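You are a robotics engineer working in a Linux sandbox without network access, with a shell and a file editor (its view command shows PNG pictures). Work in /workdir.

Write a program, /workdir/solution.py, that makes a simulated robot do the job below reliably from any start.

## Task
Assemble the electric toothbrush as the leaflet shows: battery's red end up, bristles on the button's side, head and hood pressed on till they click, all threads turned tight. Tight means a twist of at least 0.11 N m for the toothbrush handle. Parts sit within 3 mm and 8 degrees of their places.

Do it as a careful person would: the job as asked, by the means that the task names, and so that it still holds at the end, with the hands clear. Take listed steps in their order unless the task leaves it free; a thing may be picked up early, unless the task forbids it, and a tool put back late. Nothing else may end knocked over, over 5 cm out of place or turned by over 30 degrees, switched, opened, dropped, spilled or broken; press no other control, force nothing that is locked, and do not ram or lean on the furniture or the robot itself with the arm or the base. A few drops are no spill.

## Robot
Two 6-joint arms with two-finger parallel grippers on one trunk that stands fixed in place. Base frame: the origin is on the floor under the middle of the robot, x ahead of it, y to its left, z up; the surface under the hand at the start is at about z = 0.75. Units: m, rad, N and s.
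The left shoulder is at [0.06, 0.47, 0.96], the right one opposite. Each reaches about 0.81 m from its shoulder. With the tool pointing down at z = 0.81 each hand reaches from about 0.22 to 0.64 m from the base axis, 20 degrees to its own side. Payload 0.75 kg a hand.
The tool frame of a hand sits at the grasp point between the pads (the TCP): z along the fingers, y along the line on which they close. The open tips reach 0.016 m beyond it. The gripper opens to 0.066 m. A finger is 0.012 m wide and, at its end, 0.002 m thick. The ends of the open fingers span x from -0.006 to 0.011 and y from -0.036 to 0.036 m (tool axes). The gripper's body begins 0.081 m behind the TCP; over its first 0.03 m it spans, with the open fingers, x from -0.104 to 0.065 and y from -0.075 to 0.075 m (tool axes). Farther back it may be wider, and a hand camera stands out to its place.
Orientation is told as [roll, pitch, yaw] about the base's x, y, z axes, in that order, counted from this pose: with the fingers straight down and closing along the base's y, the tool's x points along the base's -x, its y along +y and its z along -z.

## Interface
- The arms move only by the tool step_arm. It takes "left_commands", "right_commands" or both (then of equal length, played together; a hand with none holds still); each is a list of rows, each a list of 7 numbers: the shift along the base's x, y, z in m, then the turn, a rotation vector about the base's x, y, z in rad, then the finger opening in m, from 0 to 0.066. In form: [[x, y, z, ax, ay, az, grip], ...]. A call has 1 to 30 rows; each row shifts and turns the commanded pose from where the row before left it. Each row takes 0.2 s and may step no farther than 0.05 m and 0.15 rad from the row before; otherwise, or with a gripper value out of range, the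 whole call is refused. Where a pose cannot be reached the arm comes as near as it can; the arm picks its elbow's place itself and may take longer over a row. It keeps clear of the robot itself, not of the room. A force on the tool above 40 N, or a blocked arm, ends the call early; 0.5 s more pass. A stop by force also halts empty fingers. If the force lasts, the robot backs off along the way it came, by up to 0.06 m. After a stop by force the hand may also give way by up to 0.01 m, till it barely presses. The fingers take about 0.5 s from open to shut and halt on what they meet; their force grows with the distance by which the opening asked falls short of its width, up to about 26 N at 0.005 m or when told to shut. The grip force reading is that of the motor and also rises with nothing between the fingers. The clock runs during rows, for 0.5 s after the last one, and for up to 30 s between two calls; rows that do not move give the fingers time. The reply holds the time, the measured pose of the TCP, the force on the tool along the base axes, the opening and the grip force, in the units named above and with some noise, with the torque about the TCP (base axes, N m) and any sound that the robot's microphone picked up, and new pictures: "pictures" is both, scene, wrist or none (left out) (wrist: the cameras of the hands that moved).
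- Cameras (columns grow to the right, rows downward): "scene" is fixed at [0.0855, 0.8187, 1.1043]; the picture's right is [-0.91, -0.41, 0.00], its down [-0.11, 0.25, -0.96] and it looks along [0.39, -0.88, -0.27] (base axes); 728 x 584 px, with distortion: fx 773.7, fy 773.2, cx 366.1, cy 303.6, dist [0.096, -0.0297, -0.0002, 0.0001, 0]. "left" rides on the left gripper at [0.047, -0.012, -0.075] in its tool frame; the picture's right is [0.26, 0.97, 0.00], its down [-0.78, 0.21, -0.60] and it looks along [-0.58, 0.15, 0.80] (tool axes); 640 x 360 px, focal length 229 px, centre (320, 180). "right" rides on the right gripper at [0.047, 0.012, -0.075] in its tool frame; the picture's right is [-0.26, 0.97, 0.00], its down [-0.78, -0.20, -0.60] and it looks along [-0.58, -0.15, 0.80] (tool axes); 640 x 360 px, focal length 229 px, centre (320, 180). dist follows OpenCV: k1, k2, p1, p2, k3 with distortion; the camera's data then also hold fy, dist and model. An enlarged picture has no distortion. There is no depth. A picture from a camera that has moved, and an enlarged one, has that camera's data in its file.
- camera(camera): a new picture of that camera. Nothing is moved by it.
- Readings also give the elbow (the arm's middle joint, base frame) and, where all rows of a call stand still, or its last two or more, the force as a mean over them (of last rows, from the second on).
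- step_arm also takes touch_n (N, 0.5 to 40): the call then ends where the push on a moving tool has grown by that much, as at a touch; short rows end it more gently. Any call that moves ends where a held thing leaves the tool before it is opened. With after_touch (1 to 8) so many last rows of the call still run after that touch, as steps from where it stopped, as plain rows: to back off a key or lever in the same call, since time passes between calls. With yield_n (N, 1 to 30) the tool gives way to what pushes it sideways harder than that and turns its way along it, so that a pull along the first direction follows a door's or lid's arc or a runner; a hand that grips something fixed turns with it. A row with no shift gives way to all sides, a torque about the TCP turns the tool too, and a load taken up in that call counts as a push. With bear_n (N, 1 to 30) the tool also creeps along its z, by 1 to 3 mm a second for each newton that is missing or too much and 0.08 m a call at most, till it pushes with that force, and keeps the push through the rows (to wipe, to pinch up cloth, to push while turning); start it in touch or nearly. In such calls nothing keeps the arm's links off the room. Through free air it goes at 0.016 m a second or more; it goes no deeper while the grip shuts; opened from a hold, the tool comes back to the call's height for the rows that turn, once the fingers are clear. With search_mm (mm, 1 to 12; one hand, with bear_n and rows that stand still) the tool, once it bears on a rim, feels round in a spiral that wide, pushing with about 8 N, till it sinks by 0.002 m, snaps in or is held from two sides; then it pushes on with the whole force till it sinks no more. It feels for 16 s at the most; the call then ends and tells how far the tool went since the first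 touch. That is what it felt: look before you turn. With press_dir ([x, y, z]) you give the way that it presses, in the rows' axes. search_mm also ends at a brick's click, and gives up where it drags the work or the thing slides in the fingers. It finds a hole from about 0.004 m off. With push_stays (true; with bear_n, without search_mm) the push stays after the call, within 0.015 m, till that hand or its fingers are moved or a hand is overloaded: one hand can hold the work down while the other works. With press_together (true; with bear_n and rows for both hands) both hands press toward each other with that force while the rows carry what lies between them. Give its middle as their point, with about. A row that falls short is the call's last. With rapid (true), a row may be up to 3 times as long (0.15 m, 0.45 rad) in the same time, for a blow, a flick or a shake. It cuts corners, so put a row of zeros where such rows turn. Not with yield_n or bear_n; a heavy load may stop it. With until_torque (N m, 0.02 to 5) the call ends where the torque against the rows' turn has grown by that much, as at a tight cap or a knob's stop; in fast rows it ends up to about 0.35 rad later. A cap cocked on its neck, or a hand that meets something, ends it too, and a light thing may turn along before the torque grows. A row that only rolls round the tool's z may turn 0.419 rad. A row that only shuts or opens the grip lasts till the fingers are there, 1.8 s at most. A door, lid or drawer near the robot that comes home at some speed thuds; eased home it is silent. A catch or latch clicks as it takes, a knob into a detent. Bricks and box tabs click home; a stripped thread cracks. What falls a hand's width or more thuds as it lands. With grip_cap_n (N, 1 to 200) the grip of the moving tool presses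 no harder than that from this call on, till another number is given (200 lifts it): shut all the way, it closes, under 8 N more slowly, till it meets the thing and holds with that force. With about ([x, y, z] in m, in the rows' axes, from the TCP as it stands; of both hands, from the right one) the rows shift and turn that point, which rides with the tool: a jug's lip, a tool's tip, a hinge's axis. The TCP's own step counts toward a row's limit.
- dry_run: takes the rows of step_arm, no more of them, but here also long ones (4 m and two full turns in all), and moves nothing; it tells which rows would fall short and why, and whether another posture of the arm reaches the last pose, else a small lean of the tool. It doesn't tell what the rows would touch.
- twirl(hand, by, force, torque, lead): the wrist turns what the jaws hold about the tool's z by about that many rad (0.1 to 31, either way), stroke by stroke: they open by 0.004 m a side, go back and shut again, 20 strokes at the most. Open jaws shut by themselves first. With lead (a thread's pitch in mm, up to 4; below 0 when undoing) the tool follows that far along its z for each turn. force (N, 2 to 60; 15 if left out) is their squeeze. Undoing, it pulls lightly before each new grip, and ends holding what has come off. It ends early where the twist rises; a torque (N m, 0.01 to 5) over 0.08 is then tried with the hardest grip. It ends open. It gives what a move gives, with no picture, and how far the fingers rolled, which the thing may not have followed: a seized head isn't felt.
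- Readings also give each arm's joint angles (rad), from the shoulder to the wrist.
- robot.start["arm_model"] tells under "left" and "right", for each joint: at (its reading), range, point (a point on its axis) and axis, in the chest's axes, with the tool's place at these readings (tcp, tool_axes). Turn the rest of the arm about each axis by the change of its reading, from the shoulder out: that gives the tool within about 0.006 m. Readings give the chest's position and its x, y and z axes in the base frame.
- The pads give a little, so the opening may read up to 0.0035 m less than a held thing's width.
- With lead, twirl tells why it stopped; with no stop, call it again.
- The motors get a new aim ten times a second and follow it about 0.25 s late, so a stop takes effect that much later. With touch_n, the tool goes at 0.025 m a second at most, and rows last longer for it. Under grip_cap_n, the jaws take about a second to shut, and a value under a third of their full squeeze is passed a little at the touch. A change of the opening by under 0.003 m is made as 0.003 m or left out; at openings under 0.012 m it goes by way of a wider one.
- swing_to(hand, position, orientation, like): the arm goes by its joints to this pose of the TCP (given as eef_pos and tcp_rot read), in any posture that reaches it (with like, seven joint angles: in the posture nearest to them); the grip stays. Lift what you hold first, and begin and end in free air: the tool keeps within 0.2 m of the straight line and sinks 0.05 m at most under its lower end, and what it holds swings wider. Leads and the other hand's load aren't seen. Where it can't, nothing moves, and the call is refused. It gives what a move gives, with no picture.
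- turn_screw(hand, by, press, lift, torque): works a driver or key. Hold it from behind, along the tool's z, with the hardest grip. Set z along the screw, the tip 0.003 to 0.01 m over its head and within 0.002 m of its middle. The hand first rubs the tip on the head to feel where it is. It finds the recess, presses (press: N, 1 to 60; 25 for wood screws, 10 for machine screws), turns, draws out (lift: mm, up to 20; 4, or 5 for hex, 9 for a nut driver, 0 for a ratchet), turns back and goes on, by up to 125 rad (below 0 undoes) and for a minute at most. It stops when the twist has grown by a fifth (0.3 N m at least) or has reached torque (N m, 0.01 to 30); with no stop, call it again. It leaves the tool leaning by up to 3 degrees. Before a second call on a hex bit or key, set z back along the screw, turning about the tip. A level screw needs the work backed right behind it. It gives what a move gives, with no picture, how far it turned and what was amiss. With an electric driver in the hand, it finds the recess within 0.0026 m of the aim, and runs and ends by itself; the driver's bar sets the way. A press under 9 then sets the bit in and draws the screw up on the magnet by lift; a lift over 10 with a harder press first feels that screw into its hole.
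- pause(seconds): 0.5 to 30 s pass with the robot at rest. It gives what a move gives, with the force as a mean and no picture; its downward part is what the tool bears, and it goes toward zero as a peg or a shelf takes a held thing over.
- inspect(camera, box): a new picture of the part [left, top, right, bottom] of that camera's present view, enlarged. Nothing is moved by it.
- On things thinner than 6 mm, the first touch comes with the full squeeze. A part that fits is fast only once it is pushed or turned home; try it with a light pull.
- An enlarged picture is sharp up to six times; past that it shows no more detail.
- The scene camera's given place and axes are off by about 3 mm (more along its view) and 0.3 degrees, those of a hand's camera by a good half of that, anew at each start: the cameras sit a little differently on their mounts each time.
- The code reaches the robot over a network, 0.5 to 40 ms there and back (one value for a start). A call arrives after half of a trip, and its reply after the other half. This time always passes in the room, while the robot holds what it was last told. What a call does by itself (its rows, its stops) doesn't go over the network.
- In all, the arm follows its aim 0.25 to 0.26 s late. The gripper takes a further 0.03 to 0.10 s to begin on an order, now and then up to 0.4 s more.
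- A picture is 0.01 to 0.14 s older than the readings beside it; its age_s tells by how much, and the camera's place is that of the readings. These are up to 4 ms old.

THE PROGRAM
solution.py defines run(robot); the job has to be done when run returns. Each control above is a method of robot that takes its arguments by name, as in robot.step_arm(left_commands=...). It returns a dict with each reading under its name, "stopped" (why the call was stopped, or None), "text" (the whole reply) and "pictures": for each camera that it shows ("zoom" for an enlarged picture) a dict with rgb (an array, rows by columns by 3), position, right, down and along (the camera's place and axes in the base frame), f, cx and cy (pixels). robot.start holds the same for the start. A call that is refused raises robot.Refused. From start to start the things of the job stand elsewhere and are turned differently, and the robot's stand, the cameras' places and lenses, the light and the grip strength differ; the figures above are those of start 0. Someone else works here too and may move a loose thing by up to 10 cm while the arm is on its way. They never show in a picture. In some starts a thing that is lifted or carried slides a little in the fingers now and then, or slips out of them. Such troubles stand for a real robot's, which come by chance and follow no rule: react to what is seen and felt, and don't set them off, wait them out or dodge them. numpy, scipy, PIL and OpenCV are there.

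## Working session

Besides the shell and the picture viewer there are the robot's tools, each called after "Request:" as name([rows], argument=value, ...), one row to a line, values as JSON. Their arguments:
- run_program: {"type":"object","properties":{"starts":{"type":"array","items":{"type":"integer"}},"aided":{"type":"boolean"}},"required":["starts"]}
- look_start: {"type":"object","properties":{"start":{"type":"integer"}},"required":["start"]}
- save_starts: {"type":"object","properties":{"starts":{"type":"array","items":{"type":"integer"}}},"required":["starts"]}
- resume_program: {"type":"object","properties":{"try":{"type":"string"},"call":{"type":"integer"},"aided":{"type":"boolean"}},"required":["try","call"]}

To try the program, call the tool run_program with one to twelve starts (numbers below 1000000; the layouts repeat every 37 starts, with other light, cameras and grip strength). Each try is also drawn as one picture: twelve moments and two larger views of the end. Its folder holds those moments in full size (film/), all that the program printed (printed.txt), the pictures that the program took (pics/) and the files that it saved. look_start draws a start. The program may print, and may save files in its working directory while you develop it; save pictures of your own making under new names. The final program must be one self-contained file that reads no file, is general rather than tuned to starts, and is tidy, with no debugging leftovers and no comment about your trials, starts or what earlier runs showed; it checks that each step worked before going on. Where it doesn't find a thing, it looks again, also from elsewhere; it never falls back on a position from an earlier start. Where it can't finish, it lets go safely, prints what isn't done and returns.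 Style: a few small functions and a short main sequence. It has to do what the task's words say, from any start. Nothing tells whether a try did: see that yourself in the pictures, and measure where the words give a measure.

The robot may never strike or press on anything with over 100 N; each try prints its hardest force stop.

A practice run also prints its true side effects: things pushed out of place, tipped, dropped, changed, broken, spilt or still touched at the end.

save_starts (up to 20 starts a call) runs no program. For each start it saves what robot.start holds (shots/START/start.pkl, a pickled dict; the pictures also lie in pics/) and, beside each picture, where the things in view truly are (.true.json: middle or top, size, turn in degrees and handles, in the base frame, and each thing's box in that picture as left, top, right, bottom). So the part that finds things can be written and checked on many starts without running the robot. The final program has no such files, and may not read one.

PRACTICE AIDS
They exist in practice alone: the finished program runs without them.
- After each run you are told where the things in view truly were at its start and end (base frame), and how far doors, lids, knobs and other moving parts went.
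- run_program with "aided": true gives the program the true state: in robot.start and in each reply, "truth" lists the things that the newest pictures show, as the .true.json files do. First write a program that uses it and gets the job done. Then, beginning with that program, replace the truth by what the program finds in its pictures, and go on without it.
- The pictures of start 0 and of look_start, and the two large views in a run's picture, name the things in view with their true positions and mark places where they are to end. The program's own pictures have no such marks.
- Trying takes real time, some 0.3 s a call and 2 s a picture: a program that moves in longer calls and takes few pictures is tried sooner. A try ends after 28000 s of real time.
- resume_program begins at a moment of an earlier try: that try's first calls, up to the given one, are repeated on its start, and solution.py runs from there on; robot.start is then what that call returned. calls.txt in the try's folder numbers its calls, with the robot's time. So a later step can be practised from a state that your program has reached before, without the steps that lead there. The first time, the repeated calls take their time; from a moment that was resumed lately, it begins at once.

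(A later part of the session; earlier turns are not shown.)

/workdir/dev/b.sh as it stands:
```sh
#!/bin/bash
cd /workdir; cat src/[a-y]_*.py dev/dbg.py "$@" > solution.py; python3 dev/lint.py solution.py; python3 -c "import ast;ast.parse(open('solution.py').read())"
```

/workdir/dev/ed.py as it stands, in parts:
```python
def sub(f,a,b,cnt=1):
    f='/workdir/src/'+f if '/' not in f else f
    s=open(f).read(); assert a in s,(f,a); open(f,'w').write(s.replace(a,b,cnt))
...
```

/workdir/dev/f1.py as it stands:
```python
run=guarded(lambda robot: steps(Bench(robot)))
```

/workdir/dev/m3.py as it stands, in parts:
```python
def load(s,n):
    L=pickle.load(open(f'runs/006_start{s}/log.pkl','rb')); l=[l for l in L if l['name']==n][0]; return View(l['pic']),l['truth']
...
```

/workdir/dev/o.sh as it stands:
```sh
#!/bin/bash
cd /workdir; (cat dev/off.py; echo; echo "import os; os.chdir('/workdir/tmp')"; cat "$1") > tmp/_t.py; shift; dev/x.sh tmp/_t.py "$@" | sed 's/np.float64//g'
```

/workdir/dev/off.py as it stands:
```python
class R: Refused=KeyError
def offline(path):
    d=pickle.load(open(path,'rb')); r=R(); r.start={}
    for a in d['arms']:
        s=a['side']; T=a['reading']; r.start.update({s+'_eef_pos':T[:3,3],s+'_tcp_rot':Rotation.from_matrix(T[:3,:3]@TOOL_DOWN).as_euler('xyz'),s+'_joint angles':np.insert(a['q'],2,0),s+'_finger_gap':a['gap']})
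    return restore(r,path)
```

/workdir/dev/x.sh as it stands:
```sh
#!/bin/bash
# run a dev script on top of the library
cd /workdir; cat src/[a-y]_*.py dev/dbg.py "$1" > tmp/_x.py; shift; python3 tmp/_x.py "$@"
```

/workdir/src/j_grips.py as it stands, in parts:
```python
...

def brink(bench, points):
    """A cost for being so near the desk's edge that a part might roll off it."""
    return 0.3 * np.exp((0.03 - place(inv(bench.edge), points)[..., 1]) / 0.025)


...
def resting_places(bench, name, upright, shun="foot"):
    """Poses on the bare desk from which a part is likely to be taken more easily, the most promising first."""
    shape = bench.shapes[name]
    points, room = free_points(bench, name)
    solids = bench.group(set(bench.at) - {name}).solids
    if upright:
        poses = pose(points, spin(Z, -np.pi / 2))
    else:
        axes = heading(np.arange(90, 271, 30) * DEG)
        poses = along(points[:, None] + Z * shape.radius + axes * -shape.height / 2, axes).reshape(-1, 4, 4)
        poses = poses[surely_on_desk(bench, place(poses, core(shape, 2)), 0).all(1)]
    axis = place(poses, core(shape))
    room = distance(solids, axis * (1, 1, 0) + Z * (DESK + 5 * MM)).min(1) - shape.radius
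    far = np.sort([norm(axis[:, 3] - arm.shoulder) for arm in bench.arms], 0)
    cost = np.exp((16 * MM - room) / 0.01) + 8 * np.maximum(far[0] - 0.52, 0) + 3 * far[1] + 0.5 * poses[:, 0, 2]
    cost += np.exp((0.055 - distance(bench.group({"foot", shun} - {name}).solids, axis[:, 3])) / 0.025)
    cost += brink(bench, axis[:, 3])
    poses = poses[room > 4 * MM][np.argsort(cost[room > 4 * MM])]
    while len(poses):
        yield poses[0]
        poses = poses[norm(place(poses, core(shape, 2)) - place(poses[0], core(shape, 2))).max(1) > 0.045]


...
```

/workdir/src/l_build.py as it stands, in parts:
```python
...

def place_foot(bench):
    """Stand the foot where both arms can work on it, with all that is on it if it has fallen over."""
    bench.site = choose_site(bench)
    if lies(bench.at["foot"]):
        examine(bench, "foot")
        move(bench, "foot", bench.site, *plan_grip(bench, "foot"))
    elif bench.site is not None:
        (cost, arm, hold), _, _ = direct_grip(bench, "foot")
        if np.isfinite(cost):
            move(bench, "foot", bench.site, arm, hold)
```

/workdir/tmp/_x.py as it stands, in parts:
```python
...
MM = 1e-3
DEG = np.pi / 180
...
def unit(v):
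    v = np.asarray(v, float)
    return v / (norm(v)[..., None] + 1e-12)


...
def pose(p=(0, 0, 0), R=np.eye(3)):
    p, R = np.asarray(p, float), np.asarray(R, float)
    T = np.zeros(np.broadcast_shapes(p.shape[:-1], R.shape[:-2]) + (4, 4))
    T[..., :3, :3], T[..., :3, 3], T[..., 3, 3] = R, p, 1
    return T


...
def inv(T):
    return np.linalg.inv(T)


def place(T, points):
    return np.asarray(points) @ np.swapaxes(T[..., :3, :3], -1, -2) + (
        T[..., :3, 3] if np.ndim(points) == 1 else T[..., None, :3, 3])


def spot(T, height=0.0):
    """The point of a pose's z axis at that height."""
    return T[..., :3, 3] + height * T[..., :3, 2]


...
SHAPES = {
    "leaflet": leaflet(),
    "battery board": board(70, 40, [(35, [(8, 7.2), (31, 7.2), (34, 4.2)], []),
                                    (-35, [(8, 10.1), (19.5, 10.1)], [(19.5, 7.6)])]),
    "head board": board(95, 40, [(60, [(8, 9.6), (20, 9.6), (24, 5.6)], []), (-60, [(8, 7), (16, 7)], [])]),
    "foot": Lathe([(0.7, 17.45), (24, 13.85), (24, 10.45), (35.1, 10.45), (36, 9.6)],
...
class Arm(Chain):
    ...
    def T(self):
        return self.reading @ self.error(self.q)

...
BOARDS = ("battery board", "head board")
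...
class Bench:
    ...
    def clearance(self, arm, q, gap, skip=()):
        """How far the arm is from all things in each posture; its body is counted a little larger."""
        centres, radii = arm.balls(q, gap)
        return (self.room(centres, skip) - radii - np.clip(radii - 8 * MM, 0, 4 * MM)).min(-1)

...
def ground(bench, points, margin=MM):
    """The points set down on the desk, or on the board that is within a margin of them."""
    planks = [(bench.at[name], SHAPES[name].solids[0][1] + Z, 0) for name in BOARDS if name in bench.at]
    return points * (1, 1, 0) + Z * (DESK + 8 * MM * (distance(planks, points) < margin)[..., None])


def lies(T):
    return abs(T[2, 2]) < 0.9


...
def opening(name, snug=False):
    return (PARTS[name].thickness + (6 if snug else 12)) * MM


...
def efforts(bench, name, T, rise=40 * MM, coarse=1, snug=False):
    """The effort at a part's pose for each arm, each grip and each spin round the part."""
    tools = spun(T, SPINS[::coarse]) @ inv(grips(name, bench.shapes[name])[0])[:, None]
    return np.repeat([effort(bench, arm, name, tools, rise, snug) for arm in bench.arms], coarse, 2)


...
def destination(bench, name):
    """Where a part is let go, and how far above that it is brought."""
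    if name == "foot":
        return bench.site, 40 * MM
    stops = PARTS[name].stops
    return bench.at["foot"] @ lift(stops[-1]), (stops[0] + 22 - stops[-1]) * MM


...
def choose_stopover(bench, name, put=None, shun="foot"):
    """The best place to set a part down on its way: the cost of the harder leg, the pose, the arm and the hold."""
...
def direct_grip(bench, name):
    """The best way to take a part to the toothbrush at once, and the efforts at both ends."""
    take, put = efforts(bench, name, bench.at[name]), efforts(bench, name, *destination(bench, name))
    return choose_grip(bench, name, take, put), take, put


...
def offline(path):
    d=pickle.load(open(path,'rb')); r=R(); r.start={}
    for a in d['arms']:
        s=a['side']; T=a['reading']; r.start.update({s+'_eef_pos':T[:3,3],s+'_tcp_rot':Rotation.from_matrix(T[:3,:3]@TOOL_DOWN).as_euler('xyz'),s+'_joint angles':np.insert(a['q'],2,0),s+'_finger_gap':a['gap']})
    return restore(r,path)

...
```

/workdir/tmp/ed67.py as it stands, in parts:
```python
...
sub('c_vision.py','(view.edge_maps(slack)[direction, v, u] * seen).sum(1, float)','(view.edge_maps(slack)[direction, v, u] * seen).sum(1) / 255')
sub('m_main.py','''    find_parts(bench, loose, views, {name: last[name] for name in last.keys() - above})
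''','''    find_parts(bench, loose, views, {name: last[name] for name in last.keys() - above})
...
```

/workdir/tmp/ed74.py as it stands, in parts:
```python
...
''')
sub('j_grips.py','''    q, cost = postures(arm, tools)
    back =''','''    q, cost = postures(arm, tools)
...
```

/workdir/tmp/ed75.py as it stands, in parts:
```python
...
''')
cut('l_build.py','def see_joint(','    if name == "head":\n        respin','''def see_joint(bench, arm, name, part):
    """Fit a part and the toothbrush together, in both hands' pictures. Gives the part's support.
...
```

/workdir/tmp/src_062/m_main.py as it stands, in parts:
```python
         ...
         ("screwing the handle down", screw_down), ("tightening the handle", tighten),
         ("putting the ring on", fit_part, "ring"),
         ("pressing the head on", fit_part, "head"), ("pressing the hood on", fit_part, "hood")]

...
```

```bash
cd /workdir; awk '/\[s8 @/{p=1} p' runs/064_start1052/log.txt | grep -vE "landmark" | awk '!/joint/ || /change/' | cut -c1-240 | head -130; grep -E "AT |misfit" runs/064_start10*/log.txt | cut -c1-220
```

```text
   [s8 @586 t=247 516MB]
- grip hood cost=1.9 tilt=80.0 left=0.0 take=0.07
80 sight hood [0.15, 0.15, 0.34]
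- drop hood -6.0
   adv 9.8/2.1 8.8/3.0 7.4/3.8 3.2/1.9 0.7/0.2 0.5/0.1
   adv 5.4/0.8 2.5/2.2 -0.4/3.8
   adv 10.2/0.3 6.8/0.5 4.8/0.4 1.3/0.5 -0.1/0.7
   adv 5.5/0.8 3.6/0.1 0.5/0.2
- grasp hood miss=[0.28,-0.04,-0.5] turn=[-0.24,0.13,0.3]
- gap hood gap=0.0 force=23.4
   MISHAP @610 Mishap('the fingers missed the hood') fit_part:2257 fetch:2229 pick:1737 shut_on:1724
   [m611 @611 t=255 516MB]
- edge  0.78 y=-373.1 front=-235.1
- find hood 0.26 at=[523.6,-142.2,761.1] axis=[-0.02,-1.0,0.01]
- find hood 0.25 at=[394.7,44.5,792.0] axis=[-0.0,-0.0,1.0]
- find hood 0.24 at=[522.0,-207.2,762.6] axis=[-0.05,1.0,0.08]
- find hood 0.23 at=[521.8,-145.8,763.6] axis=[0.01,1.0,-0.01]
- find hood 0.22 at=[419.2,44.5,754.6] axis=[-0.99,0.12,0.04]
- find hood 0.21 at=[490.8,248.7,761.9] axis=[-0.99,0.16,-0.02]
- find hood 0.18 at=[551.7,-304.5,755.4] axis=[0.12,-0.99,-0.04]
- find hood 0.16 at=[520.4,-235.8,767.7] axis=[-0.08,-0.97,0.21]
- find hood 0.16 at=[540.8,-239.4,761.0] axis=[0.03,1.0,0.04]
81 sight hood [0.26, 0.26, 0.3]
82 sight hood [0.49]
- drop hood 3.5
83 ends hood [0.5, 0.48]
- drop hood 3.2
84 sight hood [0.27, 0.25, 0.14]
85 ends hood [0.5, 0.48]
- drop hood 3.4
86 sight hood [0.24, 0.28, 0.25]
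87 ends hood [0.51, 0.48]
- drop hood 3.3
88 sight hood [0.36, 0.43, 0.39]
- drop hood 3.4
89 ends hood [0.48, 0.44]
- drop hood 4.9
- grip hood cost=2.3 tilt=80.0 left=0.0 take=0.46
90 sight hood [0.3, 0.31, 0.29]
- drop hood -1.2
   adv 14.0/4.7 5.7/1.0 5.6/0.9 3.9/0.7 0.9/0.7 0.1/1.0
   adv 4.1/1.6 3.8/0.6 1.5/0.8 0.6/0.6
- grasp hood miss=[-0.64,0.17,-0.57] turn=[0.15,0.69,-0.26]
- gap hood gap=0.0 force=25.3
   MISHAP @682 Mishap('the fingers missed the hood') fit_part:2257 fetch:2229 pick:1737 shut_on:1724
   [m683 @683 t=384 533MB]
- edge  0.77 y=-373.5 front=-235.5
- find hood 0.32 at=[523.8,-147.7,760.3] axis=[-0.01,-1.0,0.01]
- find hood 0.22 at=[424.7,150.0,757.7] axis=[0.16,0.99,0.05]
- find hood 0.2 at=[400.0,71.7,762.4] axis=[-0.42,-0.91,-0.01]
- find hood 0.2 at=[391.6,42.0,792.3] axis=[0.0,-0.0,1.0]
91 sight hood [0.25, 0.26, 0.24]
92 sight hood [0.43, 0.27, 0.26]
- drop hood -1.5
93 ends hood [0.57, 0.5]
- drop hood -5.6
94 sight hood [0.17, 0.14, 0.18]
95 ends hood [0.57, 0.51]
- drop hood -5.3
96 sight hood [0.34, 0.34, 0.36]
- drop hood -5.0
97 ends hood [0.45, 0.4]
- drop hood -5.3
98 sight hood [0.35, 0.34, 0.58]
- drop hood -0.04
99 ends hood [0.45, 0.4]
- drop hood -0.53
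- grip hood cost=2.4 tilt=80.0 left=0.0 take=0.41
100 sight hood [0.26, 0.28, 0.27]
- drop hood 4.5
   adv 9.7/2.4 7.5/2.8 5.2/3.0 3.2/2.4 0.3/1.2
   adv 4.4/3.8 2.6/2.8 2.2/0.5 1.7/0.1 1.0/1.7 0.9/1.8 0.9/2.2 0.7/2.3 0.8/2.2 0.9/2.1 0.9/2.1 1.0/1.8 2.0/0.8
- grasp hood miss=[1.0,0.6,-1.8] turn=[-1.2,1.5,1.1]
- gap hood gap=0.0 force=25.3
   MISHAP @758 Mishap('the fingers missed the hood') fit_part:2257 fetch:2229 pick:1737 shut_on:1724
   [m759 @759 t=513 561MB]
- edge  0.76 y=-373.8 front=-235.8
- find hood 0.36 at=[519.2,-189.7,762.5] axis=[0.04,-1.0,-0.04]
- find hood 0.27 at=[520.3,-238.0,762.0] axis=[0.02,-1.0,-0.02]
- find hood 0.21 at=[401.0,77.7,761.9] axis=[-0.4,-0.91,-0.14]
- find hood 0.2 at=[393.1,41.7,792.1] axis=[0.0,-0.0,1.0]
- find hood 0.2 at=[417.4,46.9,753.6] axis=[-0.99,0.16,-0.02]
- find hood 0.16 at=[426.1,165.9,763.2] axis=[0.16,0.99,0.02]
101 sight hood [0.29, 0.26, 0.29]
102 sight hood [0.28, 0.29, 0.51]
- drop hood -4.4
103 ends hood [0.56, 0.53]
- drop hood -5.1
104 sight hood [0.29, 0.18, 0.23]
105 ends hood [0.64, 0.36]
- drop hood -4.7
106 sight hood [0.28, 0.2, 0.42]
- drop hood 3.1
107 ends hood [0.4, 0.39]
- drop hood 1.6
108 sight hood [0.22, 0.25, 0.2]
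109 ends hood [0.42, 0.39]
- drop hood 6.0
- grip hood cost=2.8 tilt=90.0 left=0.0 take=0.5
110 sight hood [0.24, 0.29, 0.19]
- drop hood 6.0
   adv 8.7/2.6 5.9/1.2 2.9/0.2 -0.1/0.3
   adv 5.2/0.7 5.0/3.3 4.5/3.5 2.8/1.1 2.3/1.0 -0.3/1.3
- grasp hood miss=[1.1,0.1,0.7] turn=[0.13,0.6,0.02]
- gap hood gap=0.0 force=25.4
   MISHAP @821 Mishap('the fingers missed the hood') fit_part:2257 fetch:2229 pick:1737 shut_on:1724
   [m822 @822 t=641 561MB]
runs/064_start1047/log.txt:   AT {'foot': [550, 206, 767], 'ring': [478, 96, 769], 'battery': [489, 381, 783], 'handle': [518, 314, 772], 'head': [493, 38, 789], 'hood': [493, -53, 770]}
runs/064_start1048/log.txt:   AT {'foot': [518, -8, 768], 'ring': [476, -89, 770], 'battery': [430, 131, 783], 'handle': [484, 135, 772], 'head': [472, -149, 790], 'hood': [509, -151, 770]}
runs/064_start1049/log.txt:   AT {'foot': [376, 49, 767], 'ring': [371, -86, 769], 'battery': [344, 277, 783], 'handle': [368, 220, 772], 'head': [371, -144, 790], 'hood': [354, -232, 770]}
runs/064_start1050/log.txt:   AT {'foot': [403, 174, 767], 'ring': [335, 95, 769], 'battery': [399, 333, 758], 'handle': [454, 389, 764], 'head': [347, 35, 790], 'hood': [435, -40, 762]}
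runs/064_start1051/log.txt:   AT {'foot': [431, 44, 768], 'ring': [425, -59, 769], 'battery': [462, 118, 775], 'handle': [279, 185, 764], 'head': [431, -120, 790], 'hood': [405, -156, 771]}
runs/064_start1052/log.txt:   AT {'foot': [485, -17, 768], 'ring': [470, -128, 770], 'battery': [421, 227, 758], 'handle': [491, 172, 772], 'head': [472, -187, 790], 'hood': [433, -179, 769]}
```

View /workdir/runs/064_start1052/film.png

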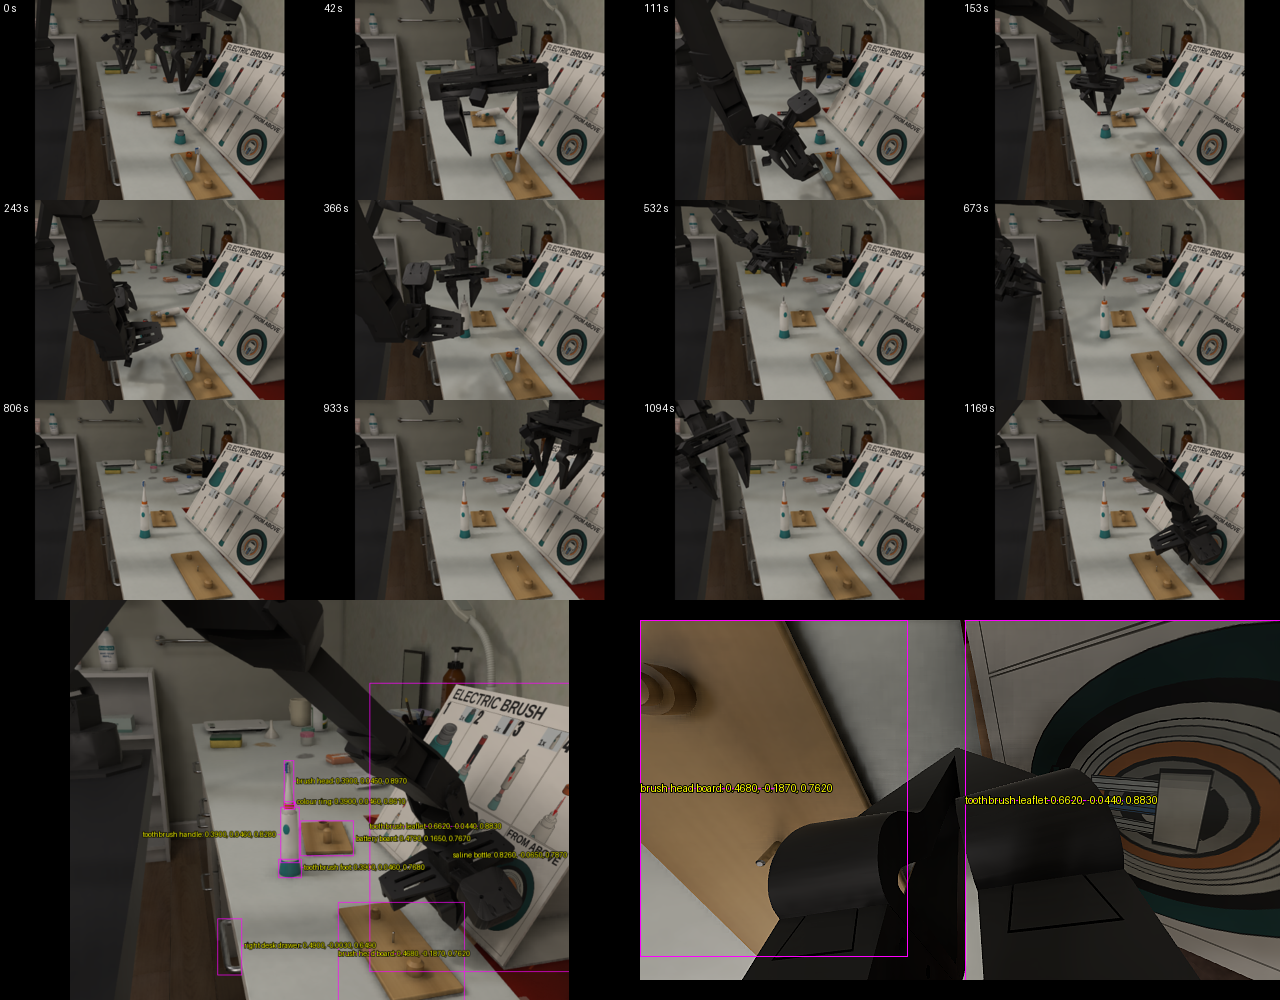

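```bash
cd /workdir && awk '/\[s6 @/{p=1} /\[s8 @/{p=0} p' runs/064_start1052/log.txt | awk '!/joint/ || /change/' | cut -c1-200 | head -90; cat > tmp/t1.py <<'E'
for k in ('s6','ring_held','s7','head_held'):
    b=offline(f'/workdir/runs/064_start1052/keep_{k}.pkl')
    print(k,{n:((spot(T)*1e3).round().tolist(),T[:3,2].round(2).tolist()) for n,T in b.at.items() if n in ('hood','head','ring','head board')})
    for a in b.arms:
        if a.load: print('  ',a.side,a.q.round(2),a.load,(spot(a.T)*1e3).round(),a.T[:3,:3].round(2).T.tolist(),b.clearance(a,a.q,opening(a.load),[]),b.clearance(a,a.q,opening(a.load)+.008,[]))
E
dev/o.sh tmp/t1.py
```

```text
   [s6 @414 t=197 516MB]
- grip ring cost=1.5 tilt=20.0 left=0.0 take=0.1
51 sight ring [0.64]
- drop ring -0.0
   adv 7.4/1.7 5.7/1.6 3.2/0.9 1.0/0.6 -2.3/1.7
   adv 5.6/1.1 3.3/0.9 1.7/0.8 0.1/0.1
- grasp ring miss=[0.04,0.12,-0.09] turn=[-0.08,0.52,-0.14]
- gap ring gap=15.3 force=33.3
   [ring_held @430 t=199 516MB]
52 load ring 0.61 change=[0.9,-0.2,-3.2,0.2,-0.4,-0.0]
   [ring_brought @439 t=200 516MB]
54 joint ring [0.47, 0.56] change=[0.31,0.39,-0.67,0.42,0.03,0.01] off=[3.7,3.7,160.8] tilt=[-0.6,-1.2] spin=7.3
   adv 7.6/1.4 5.2/1.5 1.7/1.3 0.7/0.3 -0.4/0.4
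   adv 5.7/0.3 1.7/0.7 1.4/0.8 1.2/0.9 -1.5/0.4
56 joint ring [0.5, 0.56] change=[-0.0,0.4,2.5,-0.0,0.0,0.0] off=[-0.1,1.2,141.9] tilt=[0.42,-0.01] spin=7.2
   adv 17.4/1.2 17.0/1.2 16.1/0.6 15.9/0.3 12.5/0.6 9.3/0.6 8.9/0.6 6.7/1.2 4.2/0.3 3.0/0.3 1.9/0.8 -1.3/0.3
58 joint ring [0.49, 0.58] change=[0.06,-0.11,0.09,-0.15,0.04,0.0] off=[0.2,-0.4,121.0] tilt=[0.5,0.08] spin=7.3
   adv 8.3/1.1 5.3/1.2 3.0/1.7 0.8/1.3 0.2/0.3
60 joint ring [0.65, 0.61] change=[-0.0,0.18,0.33,-0.27,0.0,0.01] off=[0.2,-0.1,110.4] tilt=[0.65,0.57] spin=7.3
62 joint ring [0.67, 0.6] change=[0.12,0.09,-0.17,0.42,-0.15,-0.01] off=[0.5,0.3,106.8] tilt=[0.01,-0.35] spin=-0.01
   [s7 @481 t=213 516MB]
- grip head cost=0.95 tilt=20.0 left=0.0 take=0.01
63 sight foot [0.71]
- drop foot -0.0
- button  count=0.0 width=0.0 at=0.0 off=-143.3
64 sight foot [0.7]
- drop foot -0.0
- button  count=0.0 width=0.0 at=0.0 off=-83.0
65 sight foot [0.74]
- drop foot -0.0
- button  count=114.0 width=13.0 at=-101.3 off=57.2
66 sight foot [0.71]
- drop foot -0.0
- button  count=0.0 width=0.0 at=0.0 off=-33.3
67 sight foot [0.71]
- drop foot -0.0
- button  count=558.0 width=47.0 at=-80.1 off=28.3
68 sight foot [0.71]
- drop foot -0.0
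   adv 10.4/1.8 6.7/0.4 2.9/0.5 0.5/0.6
   adv 4.9/0.5 3.5/0.5 2.0/0.6 -1.2/0.6
- clasp  miss=[0.6,-0.1,1.2] tilt=[-0.05,-0.35]
- gap handle gap=23.7 force=33.4
- twisted  F=[-3.5,3.5,-0.3] z=105.1
69 sight foot [0.63]
- drop foot -0.0
- button  count=503.0 width=43.0 at=-121.4 off=-2.0
- respin  [0.62, 0.34, 0.52] by=-0.0
70 sight head [0.62]
- drop head 0.0
   adv 10.2/4.1 7.5/4.2 5.2/1.2 2.3/0.6 0.3/0.4
   adv 4.4/1.7 3.1/2.7 1.6/2.5 0.8/1.2 -0.1/0.9
- grasp head miss=[-0.74,0.47,-0.21] turn=[-0.12,0.33,-0.08]
- gap head gap=11.4 force=33.0
   [head_held @543 t=225 516MB]
   !544 step_arm {'heard': 'thud, thud'}
71 load head 0.63 change=[0.24,0.16,0.7,-0.4,0.07,0.28]
   [head_brought @551 t=227 516MB]
- respin  [0.57, 0.24, 0.42] by=-0.06
73 joint head [0.57, 0.62] change=[0.22,0.21,-0.49,-0.39,0.31,-0.06] off=[-2.6,1.2,160.0] tilt=[0.2,1.0] spin=0.45
- button  count=513.0 width=42.0 at=-122.0 off=11.5
   adv 9.4/1.0 5.8/1.1 3.1/0.8 -0.3/0.8
   adv 5.5/0.6 3.0/1.0 -1.1/0.8
- respin  [0.64, 0.27, 0.44] by=-0.03
75 joint head [0.64, 0.61] change=[-0.03,-0.3,-0.39,0.03,-0.17,-0.18] off=[0.3,-1.5,139.3] tilt=[0.15,-0.17] spin=-0.62
- button  count=521.0 width=43.0 at=-121.9 off=9.1
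   adv 12.4/1.6 11.3/1.7 8.1/1.0 7.8/0.9 5.7/0.7 5.8/1.6 3.8/1.1 2.5/0.8 0.3/1.1
- respin  [0.65, 0.27, 0.45] by=0.09
77 joint head [0.65, 0.6] change=[-0.2,-0.32,-0.58,0.1,-0.29,0.79] off=[0.1,0.1,125.1] tilt=[-0.27,-0.48] spin=0.21
- button  count=514.0 width=43.0 at=-121.9 off=9.9
- press head f=6.0 tip=121.3 F=[-8.2,-11.8,1.6] gap=11.4 side=[-0.19,-0.9]
- press head f=6.0 tip=120.7 F=[-3.4,-4.7,6.8] gap=11.4 side=[0.39,-0.19]
- press head f=9.0 tip=119.9 F=[1.7,2.9,10.5] gap=11.4 side=[0.76,0.32]
- press head f=12.0 tip=118.5 F=[3.7,6.2,13.5] gap=11.4 side=[0.64,0.14]
- press head f=12.0 tip=118.4 F=[1.0,1.9,15.1] gap=11.4 side=[0.64,0.04]
   !580 step_arm {'heard': 'snap'}
- press head f=15.0 tip=114.6 F=[-0.7,-1.2,14.0] gap=11.4 side=[0.21,-0.84]
- respin  [0.68, 0.31, 0.51] by=-0.28
79 joint head [0.66, 0.61] change=[-0.08,-0.12,-0.47,0.12,-0.03,-0.69] off=[-0.0,0.1,114.5] tilt=[-0.03,-0.11] spin=-0.69
- button  count=523.0 width=43.0 at=-122.0 off=6.5
s6 {'head board': ([471.0, -187.0, 750.0], [0.0, -0.0, 1.0]), 'ring': ([470.0, -128.0, 766.0], [0.0, -0.0, 1.0]), 'head': ([471.0, -187.0, 758.0], [0.01, -0.0, 1.0]), 'hood': ([434.0, -137.0, 769.0], [-0.01, -1.0, 0.0])}
ring_held {'head board': ([471.0, -187.0, 750.0], [0.0, -0.0, 1.0]), 'head': ([471.0, -187.0, 758.0], [0.01, -0.0, 1.0]), 'hood': ([434.0, -137.0, 769.0], [-0.01, -1.0, 0.0])}
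   right [ 0.75  0.71  1.51 -0.31  0.69  0.92] ring [ 471. -127.  780.] [[-0.93, -0.11, -0.35], [-0.12, 0.99, 0.0], [0.35, 0.05, -0.94]] 0.0045485363122355835 0.0020787390357579153
s7 {'head board': ([471.0, -187.0, 750.0], [0.0, -0.0, 1.0]), 'head': ([471.0, -187.0, 758.0], [0.01, -0.0, 1.0]), 'hood': ([434.0, -137.0, 769.0], [-0.01, -1.0, 0.0])}
head_held {'head board': ([471.0, -187.0, 750.0], [0.0, -0.0, 1.0]), 'hood': ([434.0, -137.0, 769.0], [-0.01, -1.0, 0.0])}
   right [ 0.67  0.62  1.68 -0.35  0.63  1.03] head [ 475. -187.  784.] [[-0.94, 0.02, -0.34], [0.01, 1.0, 0.01], [0.34, 0.0, -0.94]] 0.008135186453685701 0.008116082330958346
```

```bash
cd /workdir && sed -n 95,149p src/b_shapes.py; cat src/g_find.py | sed -n 1,127p
```

```text
    for p, q in zip(corners, corners[1:] + corners[:1]):
        out = unit([p[0] + q[0], p[1] + q[1], 0])
        edges += [((*p, 7), (*q, 7), -out), ((*p, 0.5), (*q, 0.5), out)]
    plank = Lines(edges, 2.5, ((0, 0, 4), (a, b, 4), 0))
    return Group([(plank, pose())] + [(Lathe(profile, profile + rims, 2.5), pose(X * x * MM))
                                      for x, profile, rims in pegs], 8, a)


def leaflet():
    def on_face(x, up, behind=0):
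        return np.array([x, -94.3, 2.7]) + spin(X, -30 * DEG) @ (0, behind, up)

    rows = [((-w, up), (w, up)) for w, up in ((210, 0), (200, 7), (200, 139), (200, 270.5), (210, 301.5))]
    columns = [((x, 7), (x, 270.5)) for x in (-200.5, -100.5, 0, 100.5, 200.5)]
    sides = [((x, 0), (x, 301.5)) for x in (-210, 210)]
    edges = [(on_face(*a), on_face(*b), (0, -0.87, 0.5)) for a, b in rows + columns + sides]
    return Group([(Lines(edges, 8, (on_face(0, 150, 50), (211, 50, 153), -30 * DEG)), pose())], 265, 210)


def brush_head():
    """The bristles point along -y."""
    stem = Lathe([(0, 6.65), (9.5, 6.35), (30.5, 3.3), (42.8, 2.6)], [(0, 6.65)], 0.6)
    edges = [((0, -2.5, z), (0, -8.45, z), (0, 0, 0)) for z in (47.35, 62.65)]
    plate = np.array([(2.9, 0, 43.8), (4.8, 0, 48.6), (4.8, 0, 60.5), (4.2, 0, 62.7), (2.6, 0, 64.1), (0, 0, 64.5)])
    for side in (1, -1):
        for a, b in zip(plate * (side, 1, 1), plate[1:] * (side, 1, 1)):
            edges += [(a + Y * y, b + Y * y, unit(np.cross(Y * side, b - a)) + Y * np.sign(y)) for y in (-1, 2.4)]
    for x, count in ((-2.9, 5), (0, 7), (2.9, 5)):
        for z in 55 + 2.2 * (np.arange(count) - count // 2):
            tuft = 1.15 * heading(np.arange(9) * np.pi / 4)[:, [0, 2, 1]] + (x, -8.45, z)
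            edges += [(a, b, (0.1 * x, -1, 0)) for a, b in zip(tuft, tuft[1:]) if abs(a[2] - b[2]) > 0.5]
    return Group([(stem, pose()), (Lines(edges, 0.6, ((0, -3, 54), (4.8, 5.5, 10.5), 0)), pose())], 64.5, 6.65)


SHAPES = {
    "leaflet": leaflet(),
    "battery board": board(70, 40, [(35, [(8, 7.2), (31, 7.2), (34, 4.2)], []),
                                    (-35, [(8, 10.1), (19.5, 10.1)], [(19.5, 7.6)])]),
    "head board": board(95, 40, [(60, [(8, 9.6), (20, 9.6), (24, 5.6)], []), (-60, [(8, 7), (16, 7)], [])]),
    "foot": Lathe([(0.7, 17.45), (24, 13.85), (24, 10.45), (35.1, 10.45), (36, 9.6)],
                  [(0.7, 17.45), (24, 13.85), (24, 10.45), (36, 9.6), (36, 8.3)], 1.2),
    "battery": Lathe([(0.3, 7.05), (48.15, 7.05), (48.5, 6.5), (48.5, 2.65), (50, 2.65)],
                     [(0.3, 7.05), (36.5, 7.05), (48.15, 7.05), (50, 2.65)], 1),
    "handle": Lathe([(0, 13.85), (25, 13.9), (50, 13.55), (75, 12.05), (75, 9.85), (82, 9.85), (83, 8.9),
                     (83, 5), (89, 5), (90, 4), (90, 1.55), (107.5, 1.55)],
                    [(0, 13.85), (0, 10.6), (75, 12.05), (75, 9.85), (82, 9.85), (83, 5), (89, 5)], 1.4),
    "ring": Lathe([(0, 8.25), (7.8, 8.25)], [(0, 8.25), (7.8, 8.25), (7.8, 6.1)], 0.7),
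    "head": brush_head(),
    "hood": Lathe([(0, 12), (82.4, 12), (84, 10.5)], [(0, 12), (82.4, 12), (84, 10.5)], 1.4),
}
DESK_EDGE = Lines([((-350, 0, 0), (350, 0, 0), (0, 0, 0))], 2.5)
OPEN_FINGERS = Lines([((a[0], side * a[1], a[2]), (b[0], side * b[1], b[2]), (0, 0, 0))
                      for side in (1, -1) for a, b in (((8.84, 32.44, 14.58), (-0.6, 32.44, 14.5)),
                                                       ((-0.6, 32.44, 14.5), (-14.85, 36.32, -25.5)),
                                                       ((8.84, 34.86, 14.58), (12.61, 42.28, -3.42)))], 0.7)


# ----------------------------------------------------------- finding things

TEAL, WOOD, ORANGE, RED = (0.64, -0.3, 0.01), (0.81, 0.11, 0.15), (0.64, 0.31, 0.23), (0.65, 0.36, 0.04)
PINE, BLACK = (0.55, -0.17, 0), (0.48, 0.01, 0.02)
WHITE, IVORY, GLASS = (1, 0.01, 0.03), (0.88, 0.04, 0.05), (0.89, -0.04, 0.03)
# Where a thing has which tone: a point (mm), how far out from it toward the eye, and the tone.
SWATCHES = {
    "leaflet": [((x, -94 + up / 2, 3 + up * 0.866), 0, tone) for x, up, tone in (
        (-165, 165, TEAL), (-135, 165, TEAL), (-150, 190, TEAL), (109, 63, PINE), (191, 63, PINE), (150, 22, PINE),
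        (150, 104, PINE), (-180, 50, WHITE), (-80, 50, WHITE), (20, 160, WHITE), (120, 220, WHITE))],
    "battery board": [((x, y, 8), 0, WOOD) for x in (-55, 0, 55) for y in (-25, 25)],
    "head board": [((x, y, 8), 0, WOOD) for x in (-80, -25, 25, 80) for y in (-25, 25)],
    "foot": [((0, 0, z), 15.5, TEAL) for z in (8, 16)],
    "battery": [((0, 0, 8), 7, BLACK), ((0, 0, 24), 7, BLACK), ((0, 0, 41), 7, RED), ((0, 0, 45), 7, RED)],
    "handle": [((0, 0, z), 13, WHITE) for z in (10, 35, 68)],
    "ring": [((0, 0, z), 8, ORANGE) for z in (3, 6)],
    "head": [((0, 0, 8), 6, IVORY), ((0, 0, 20), 4, IVORY), ((0, -3, 55), 3, (0.78, -0.07, -0.04))],
    "hood": [((0, 0, z), 12, GLASS) for z in (12, 42, 72)],
}
HOMES = {"battery": ("battery board", (-35, 0, 8)), "handle": ("battery board", (35, 0, 8)),
         "ring": ("head board", (-60, 0, 16)), "head": ("head board", (0, 0, 8)), "hood": ("head board", (60, 0, 8))}


def likeness(views, name, poses, only=None):
    """How well the pictures' colours suit the thing's tones, or only one, at each pose; strong ones may be stronger."""
    total = count = 0
    for view, (point, radius, tone) in itertools.product(views, SWATCHES[name]):
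        point = place(poses, np.array(point) * MM)
        point = point + radius * MM * unit(across(view.T[:3, 3] - point, poses[:, :3, 2]))
        u, v, seen = view.pixels(view.project(point))
        shown, seen = view.tone[v, u], seen & (only in (None, tone))
        shown[:, 1:] /= np.clip(norm(shown[:, 1:]) / max(norm(tone[1:]), 0.3), 1, 1.5)[:, None]
        total = total + seen * np.exp(-0.5 * norm((shown - tone) / (0.22, 0.09, 0.07)) ** 2)
        count = count + seen
    return total / (count + 0.5)


def ground(bench, points, margin=MM):
    """The points set down on the desk, or on the board that is within a margin of them."""
    planks = [(bench.at[name], SHAPES[name].solids[0][1] + Z, 0) for name in BOARDS if name in bench.at]
    return points * (1, 1, 0) + Z * (DESK + 8 * MM * (distance(planks, points) < margin)[..., None])


def lies(T):
    return abs(T[2, 2]) < 0.9


def gap_below(bench, name, T):
    """How far a part that lies at T is above what it should rest on; a doubt about a board's edge counts for it."""
    solids, axis = Group([(bench.shapes[name], T)]).solids, place(T, core(bench.shapes[name], 25))
    least, most = (distance(solids, ground(bench, axis, margin * MM)).min() for margin in (4, -4))
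    return np.clip(0, least, most) * lies(T)


def possible(bench, name, T):
    """Whether a part at T would neither float nor be sunk in the desk or the leaflet."""
    behind = bench.group(["leaflet"]).solids
    sunk = max(radius - distance(behind, spot(T @ P)) for P, _, radius in bench.shapes[name].solids)
    return abs(gap_below(bench, name, T)) < 9 * MM and sunk < 6 * MM


def home(bench, name):
    board, point = HOMES[name]
    return bench.at[board] @ pose(np.array(point) * MM)


def at_home(bench, name, T):
    return T[2, 2] > 0.9 and norm((spot(T) - spot(home(bench, name)))[:2]) < 12 * MM


def standing(bench, name, points):
    if name == "leaflet":
        return pose(points[:, None], spin(Z, np.arange(-114, -65, 3) * DEG)).reshape(-1, 4, 4)
    if name in LANDMARKS:
        return pose(points[:, None], spin(Z, np.arange(0, 360, 6) * DEG)).reshape(-1, 4, 4)
    return pose(ground(bench, points))


def lying(bench, name, points):
    shape = bench.shapes[name]
    half = heading(np.arange(0, 360, 10) * DEG) * shape.height / 2
    middle = ground(bench, points)[:, None]
    a, b = (ground(bench, middle + side * half) for side in (-1, 1))
    for end in (a, b):
        end[..., 2] = np.maximum(end[..., 2], middle[..., 2]) + shape.radius
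    return along(a, b - a).reshape(-1, 4, 4)


def busy(views, points, radius):
    """How much edge the views show round each point."""
    total = count = 0
    for view in views:
        edges = view.edge_maps(6).max(0).astype(np.float32)
        u, v, seen = view.pixels(view.project(points))
        size = int(2 * radius * view.f / max(np.median(view.depth(points)), 0.1)) + 1
        total, count = total + cv2.blur(edges, (size, size))[v, u] * seen, count + seen
    return total / (count + 0.5)


def best_of(poses, scores, count):
    return poses[np.argsort(-scores)[:count]]


def candidates(bench, name, views, points):
    """The likeliest poses of a thing over these points of the desk, each unlike those before."""
    shape, pale = bench.shapes[name], name in ("handle", "head", "hood")
    poses = standing(bench, name, points)
    if name in HOMES or name == "foot" and bench.mishaps:
        lively = busy(views, ground(bench, points) + Z * shape.radius, 1.3 * shape.radius)
        poses = np.concatenate([poses, lying(bench, name, best_of(points, lively, 1800))])
    others = set(bench.at) - {name} - set(BOARDS * (name not in LANDMARKS))
    poses = poses[distance(bench.group(others).solids, spot(poses, min(shape.height / 2, 0.04))) > 4 * MM]
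    poses = best_of(poses, likeness(views, name, poses), len(poses) // (3 if pale else 20) + 200)
    if name == "head":
        poses = best_of(poses, rate(views, shape, poses, 8), 1000)
        poses = spun(poses[:, None], np.arange(8) * np.pi / 4).reshape(-1, 4, 4)
    scores = rate(views, shape, poses, 8) * np.sqrt(likeness(views, name, poses))
    marks = place(poses, [(0, 0, 0), (0, 0, shape.height), (shape.radius * (name in LANDMARKS), 0, 0)])
    while scores.max(initial=0) > 0:
        best = scores.argmax()
        yield poses[best]
        apart = norm(marks - marks[best]).max(1)
        scores *= (apart > max(12 * MM, shape.radius / 4)) * np.where(apart < 0.04, 1 if name in LANDMARKS else 0.9, 1)
```

```bash
cd /workdir && cat > tmp/t1.py <<'E'
import glob
seen={}
for f in sorted(glob.glob('/workdir/runs/0[456]*/keep_s[12].pkl')):
    s=int(f.split('start')[1].split('/')[0]); seen[s%37]=f
for l,f in sorted(seen.items()):
    d=pickle.load(open(f,'rb')); at=d['at']; out=[]
    for n in ('battery','handle','hood'):
        T=at.get(n)
        if T is None or T[2,2]>.9: continue
        c=spot(T,SHAPES[n].height/2); side=unit(np.cross(T[:3,2],Z)); side*=-np.sign(side[0])
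        for bn in BOARDS:
            B=at[bn]; P,half,_=SHAPES[bn].solids[0]
            on=lambda p:(np.abs(place(inv(B@P),p)[...,:2])<half[:2]).all(-1)
            if on(c):
                r=np.arange(200)[:,None]*MM
                out.append(f'{n} on {bn[:4]} fwd {np.argmin(on(c+side*r))} back {np.argmin(on(c-side*r))} dir {side[:2].round(2)} z {c[2]*1e3:.0f}')
    print(l,f[14:28],out)
E
dev/o.sh tmp/t1.py
```

```text
0 060_start1036/ ['handle on batt fwd 18 back 71 dir [-0.93  0.35] z 772']
1 060_start1037/ ['hood on head fwd 99 back 2 dir [-0.94  0.35] z 770']
2 063_start1038/ ['hood on head fwd 14 back 61 dir [-0.88  0.48] z 770']
3 060_start1039/ []
4 060_start1040/ ['handle on batt fwd 3 back 139 dir [-0.09  1.  ] z 772']
5 060_start1041/ ['handle on batt fwd 5 back 42 dir [-0.98  0.18] z 772']
6 063_start1042/ ['handle on batt fwd 7 back 75 dir [-0.99 -0.11] z 772', 'hood on head fwd 64 back 18 dir [-0.88  0.47] z 770']
7 063_start1043/ []
8 063_start1044/ []
9 063_start1045/ ['hood on head fwd 20 back 65 dir [-0.95  0.32] z 770']
10 063_start1046/ []
11 064_start1047/ ['handle on batt fwd 62 back 22 dir [-1.  -0.1] z 772', 'hood on head fwd 19 back 65 dir [-0.85 -0.53] z 770']
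12 064_start1048/ ['handle on batt fwd 70 back 71 dir [-0.53 -0.85] z 772', 'hood on head fwd 85 back 6 dir [-0.92 -0.38] z 770']
13 064_start1049/ ['handle on batt fwd 71 back 83 dir [-0.66 -0.75] z 772', 'hood on head fwd 11 back 73 dir [-0.77 -0.64] z 770']
14 064_start1050/ []
15 064_start1051/ ['hood on head fwd 10 back 72 dir [-0.96 -0.28] z 771']
16 064_start1052/ ['handle on batt fwd 67 back 81 dir [-0.17  0.99] z 772', 'hood on head fwd 3 back 78 dir [-1.    0.01] z 769']
17 059_start1053/ []
18 055_start1017/ ['handle on batt fwd 60 back 26 dir [-0.69 -0.72] z 772']
19 059_start1055/ ['hood on head fwd 94 back 11 dir [-0.66  0.75] z 770']
20 055_start1019/ []
21 055_start1020/ ['hood on head fwd 74 back 8 dir [-1.    0.05] z 770']
22 059_start1058/ ['handle on batt fwd 9 back 138 dir [-0.31  0.95] z 772']
23 057_start1022/ ['hood on head fwd 21 back 63 dir [-0.19  0.98] z 770']
24 057_start1023/ []
25 059_start1061/ ['handle on batt fwd 88 back 17 dir [-0.77  0.63] z 772', 'hood on head fwd 58 back 23 dir [-0.94  0.34] z 771']
26 057_start1025/ ['hood on head fwd 19 back 63 dir [-1.    0.01] z 770']
27 057_start1026/ ['handle on batt fwd 68 back 63 dir [-0.32 -0.95] z 772', 'hood on head fwd 3 back 52 dir [-0.77  0.63] z 770']
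28 057_start1027/ ['handle on batt fwd 90 back 9 dir [-0.92  0.38] z 772', 'hood on head fwd 71 back 15 dir [-0.91  0.42] z 770']
29 057_start1028/ ['handle on batt fwd 135 back 7 dir [-0.07  1.  ] z 772']
30 057_start1029/ ['handle on batt fwd 134 back 7 dir [-0.07  1.  ] z 772']
31 058_start1030/ ['handle on batt fwd 58 back 50 dir [-0.78  0.62] z 772', 'hood on head fwd 104 back 9 dir [-0.89  0.46] z 770']
32 059_start1031/ ['handle on batt fwd 59 back 43 dir [-0.51  0.86] z 772']
33 058_start1032/ []
34 058_start1033/ []
35 059_start1034/ []
36 058_start1035/ ['hood on head fwd 72 back 9 dir [-1.   -0.01] z 770']
```

```bash
cd /workdir && cat > tmp/ed77.py <<'E'
from ed import *
sub('l_build.py','''def place_foot(bench):''','''def secure_hood(bench):
    """Set the hood on the desk if it lies so near its board's edge that a jog of the board could roll it off."""
    T = bench.at.get("hood", pose())
    middle, roll = spot(T, SHAPES["hood"].height / 2), np.cross(T[:3, 2], Z) * 7 * MM
    below = ground(bench, np.array([middle + roll, middle - roll]))[:, 2]
    if lies(T) and below[0] != below[1]:
        cost, *how = choose_stopover(bench, "hood", efforts(bench, "hood", *destination(bench, "hood")))
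        if cost < 6:
            move(bench, "hood", *how)


def place_foot(bench):''')
sub('m_main.py','''         ("putting the ring on", fit_part, "ring"),
''','''         ("securing the hood", secure_hood), ("putting the ring on", fit_part, "ring"),
''')
E
PYTHONPATH=dev python3 tmp/ed77.py; cat > tmp/t1.py <<'E'
import glob
seen={}
for f in sorted(glob.glob('/workdir/runs/0[456]*/keep_s6.pkl')):
    s=int(f.split('start')[1].split('/')[0]); seen[s%37]=f
LOG=lambda *a,**k:None
def move(bench,name,T,arm,hold):
    print('   move',(spot(bench.at[name],.042)*1e3).round(),'to',(spot(T,.042)*1e3).round(),T[:3,2].round(2),arm.side,'tilt',round(np.arctan2(-hold[0, 2], -hold[2, 2]) / DEG),'foot',(spot(bench.at['foot'])*1e3).round(), 'edge',place(inv(bench.edge),spot(T,.042))[1].round(3))
    bench.at['hood']=T; print('   then',direct_grip(bench,'hood')[0][0],direct_grip(bench,'ring')[0][0],direct_grip(bench,'head')[0][0])
for l,f in sorted(seen.items()):
    b=offline(f); t=time.time(); secure_hood(b)
    if time.time()-t>.2: print(l,f[14:28],round(time.time()-t))
E
dev/o.sh tmp/t1.py
```

```text
   move [ 356. -112.  770.] to [ 478. -219.  762.] [-1.  0.  0.] right tilt 80 foot [356.  66. 750.] edge 0.227
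   then 2.096712624639671 1.2484900084048185 1.5743725583716037
1 060_start1037/ 20
   move [ 430. -250.  771.] to [395.  27. 762.] [-1.  0.  0.] right tilt 62 foot [354. -81. 750.] edge 0.075
   then 1.8176689829917705 1.4784301899468768 1.243830875479762
10 063_start1046/ 20
   move [ 508. -151.  770.] to [ 358. -165.  762.] [-0.5  -0.87  0.  ] right tilt 90 foot [379. -33. 750.] edge 0.037
   then 2.244026587485051 1.4468004834488668 0.88980538215183
12 064_start1048/ 19
   move [ 433. -179.  769.] to [362. -67. 762.] [-0.87 -0.5   0.  ] right tilt 90 foot [388.  48. 750.] edge 0.043
   then 2.027731600015726 1.4536784120091792 0.9499573531457138
16 064_start1052/ 17
   move [369. -53. 770.] to [454. 285. 762.] [-1.  0.  0.] left tilt 90 foot [362.  56. 750.] edge 0.174
   then 2.0423933723847862 1.2909054995520186 1.0741228291290497
24 057_start1023/ 17
   move [ 429. -222.  770.] to [ 355. -168.  762.] [-0.5   0.87  0.  ] right tilt 70 foot [361. -21. 750.] edge 0.036
   then 1.5324664295718424 1.41463063969868 0.8751845484659346
27 057_start1026/ 19
   move [406.  -6. 770.] to [ 427. -107.  762.] [0. 1. 0.] right tilt 105 foot [364.  99. 749.] edge 0.128
   then 1.728039798059957 1.5396828796212167 0.9605895473898437
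32 059_start1031/ 17
```

```bash
cd /workdir && cat > tmp/ed78.py <<'E'
from ed import *
sub('j_grips.py','''def brink(bench, points):
    """A cost for being so near the desk's edge that a part might roll off it."""
    return 0.3 * np.exp((0.03 - place(inv(bench.edge), points)[..., 1]) / 0.025)
''','''def brink(bench, points, axes=Z):
    """A cost for being so near the desk's edge that a part might fall off it, the more so if it lies along it."""
    inward = np.maximum(place(inv(bench.edge), points)[..., 1], 0)
    return 0.3 * np.exp((0.03 - inward) / 0.025) + 2 * np.abs(axes @ bench.edge[:3, 0]) * np.exp(-inward / 0.08)
''')
sub('j_grips.py','cost += brink(bench, axis[:, 3])','cost += brink(bench, axis[:, 3], poses[:, :3, 2])')
E
PYTHONPATH=dev python3 tmp/ed78.py; dev/o.sh tmp/t1.py; grep -h -A9 "move hood\|move handle\|move battery" runs/05[5-9]*/log.txt runs/06*/log.txt | grep -E "^- move|MISHAP|down " | cut -c1-130
```

```text
   move [ 356. -112.  770.] to [ 478. -219.  762.] [-1.  0.  0.] right tilt 80 foot [356.  66. 750.] edge 0.227
   then 2.096712624639671 1.2484900084048185 1.5743725583716037
1 060_start1037/ 21
   move [ 430. -250.  771.] to [445. -23. 762.] [-1.  0.  0.] right tilt 80 foot [354. -81. 750.] edge 0.125
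   then 2.1177312509603836 1.4784301899468768 1.243830875479762
10 063_start1046/ 21
   move [ 508. -151.  770.] to [ 358. -155.  762.] [-0.87 -0.5   0.  ] right tilt 90 foot [379. -33. 750.] edge 0.037
   then 2.1297529124222736 1.4468004834488668 0.88980538215183
12 064_start1048/ 22
   move [ 433. -179.  769.] to [362. -57. 762.] [-1.  0.  0.] right tilt 105 foot [388.  48. 750.] edge 0.043
   then 1.90769264099172 1.4536784120091792 0.9499573531457138
16 064_start1052/ 18
   move [369. -53. 770.] to [454. 285. 762.] [-1.  0.  0.] left tilt 90 foot [362.  56. 750.] edge 0.174
   then 2.0423933723847862 1.2909054995520186 1.0741228291290497
24 057_start1023/ 18
   move [ 429. -222.  770.] to [ 355. -128.  762.] [-0.87  0.5   0.  ] right tilt 80 foot [361. -21. 750.] edge 0.036
   then 1.6588995382786573 1.41463063969868 0.8751845484659346
27 057_start1026/ 22
   move [406.  -6. 770.] to [ 427. -107.  762.] [0. 1. 0.] right tilt 105 foot [364.  99. 749.] edge 0.128
   then 1.728039798059957 1.5396828796212167 0.9605895473898437
32 059_start1031/ 18
- move battery to=[465.4,67.5,757.1] axis=[-0.87,-0.5,0.0] tilt=80.0 left=1.0
- move battery to=[318.6,144.6,757.1] axis=[-0.5,-0.87,0.0] tilt=90.0 left=1.0
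   MISHAP @73 Halt('the left arm stopped: stopped in row 5 (left hand): the held thing left the tool; the commanded pose is now th
- move battery to=[319.3,114.3,757.1] axis=[-0.5,-0.87,0.0] tilt=90.0 left=1.0
- move battery to=[337.1,113.8,757.1] axis=[-0.5,-0.87,0.0] tilt=105.0 left=1.0
- move handle to=[393.3,152.6,763.9] axis=[-1.0,0.0,0.0] tilt=80.0 left=1.0
- move battery to=[421.3,326.6,757.1] axis=[-0.0,-1.0,0.0] tilt=90.0 left=1.0
- move battery to=[423.5,221.6,757.1] axis=[-0.5,-0.87,0.0] tilt=90.0 left=1.0
- move handle to=[384.3,11.1,763.9] axis=[-0.0,-1.0,0.0] tilt=105.0 left=1.0
- move hood to=[369.3,-65.1,762.0] axis=[0.0,1.0,0.0] tilt=90.0 left=0.0
- move battery to=[327.2,115.3,757.0] axis=[-0.5,-0.87,0.0] tilt=90.0 left=1.0
- move battery to=[355.6,109.1,757.0] axis=[-0.5,-0.87,0.0] tilt=90.0 left=1.0
- move hood to=[355.1,115.2,762.0] axis=[0.0,1.0,0.0] tilt=125.0 left=0.0
- move hood to=[376.4,-158.1,762.0] axis=[-0.5,0.87,0.0] tilt=55.0 left=0.0
- move battery to=[320.0,94.7,757.0] axis=[-0.5,-0.87,0.0] tilt=90.0 left=1.0
- move hood to=[499.4,-143.9,762.0] axis=[-1.0,0.0,0.0] tilt=70.0 left=0.0
- move battery to=[424.6,294.3,757.0] axis=[-0.5,-0.87,0.0] tilt=90.0 left=1.0
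```

```bash
cd /workdir && dev/b.sh dev/f1.py; rm -rf runs/0[0-4]*/v*.pkl; df -h /workdir | tail -1
```

```text
/dev/vda        252G   14G   68G  17% /
```

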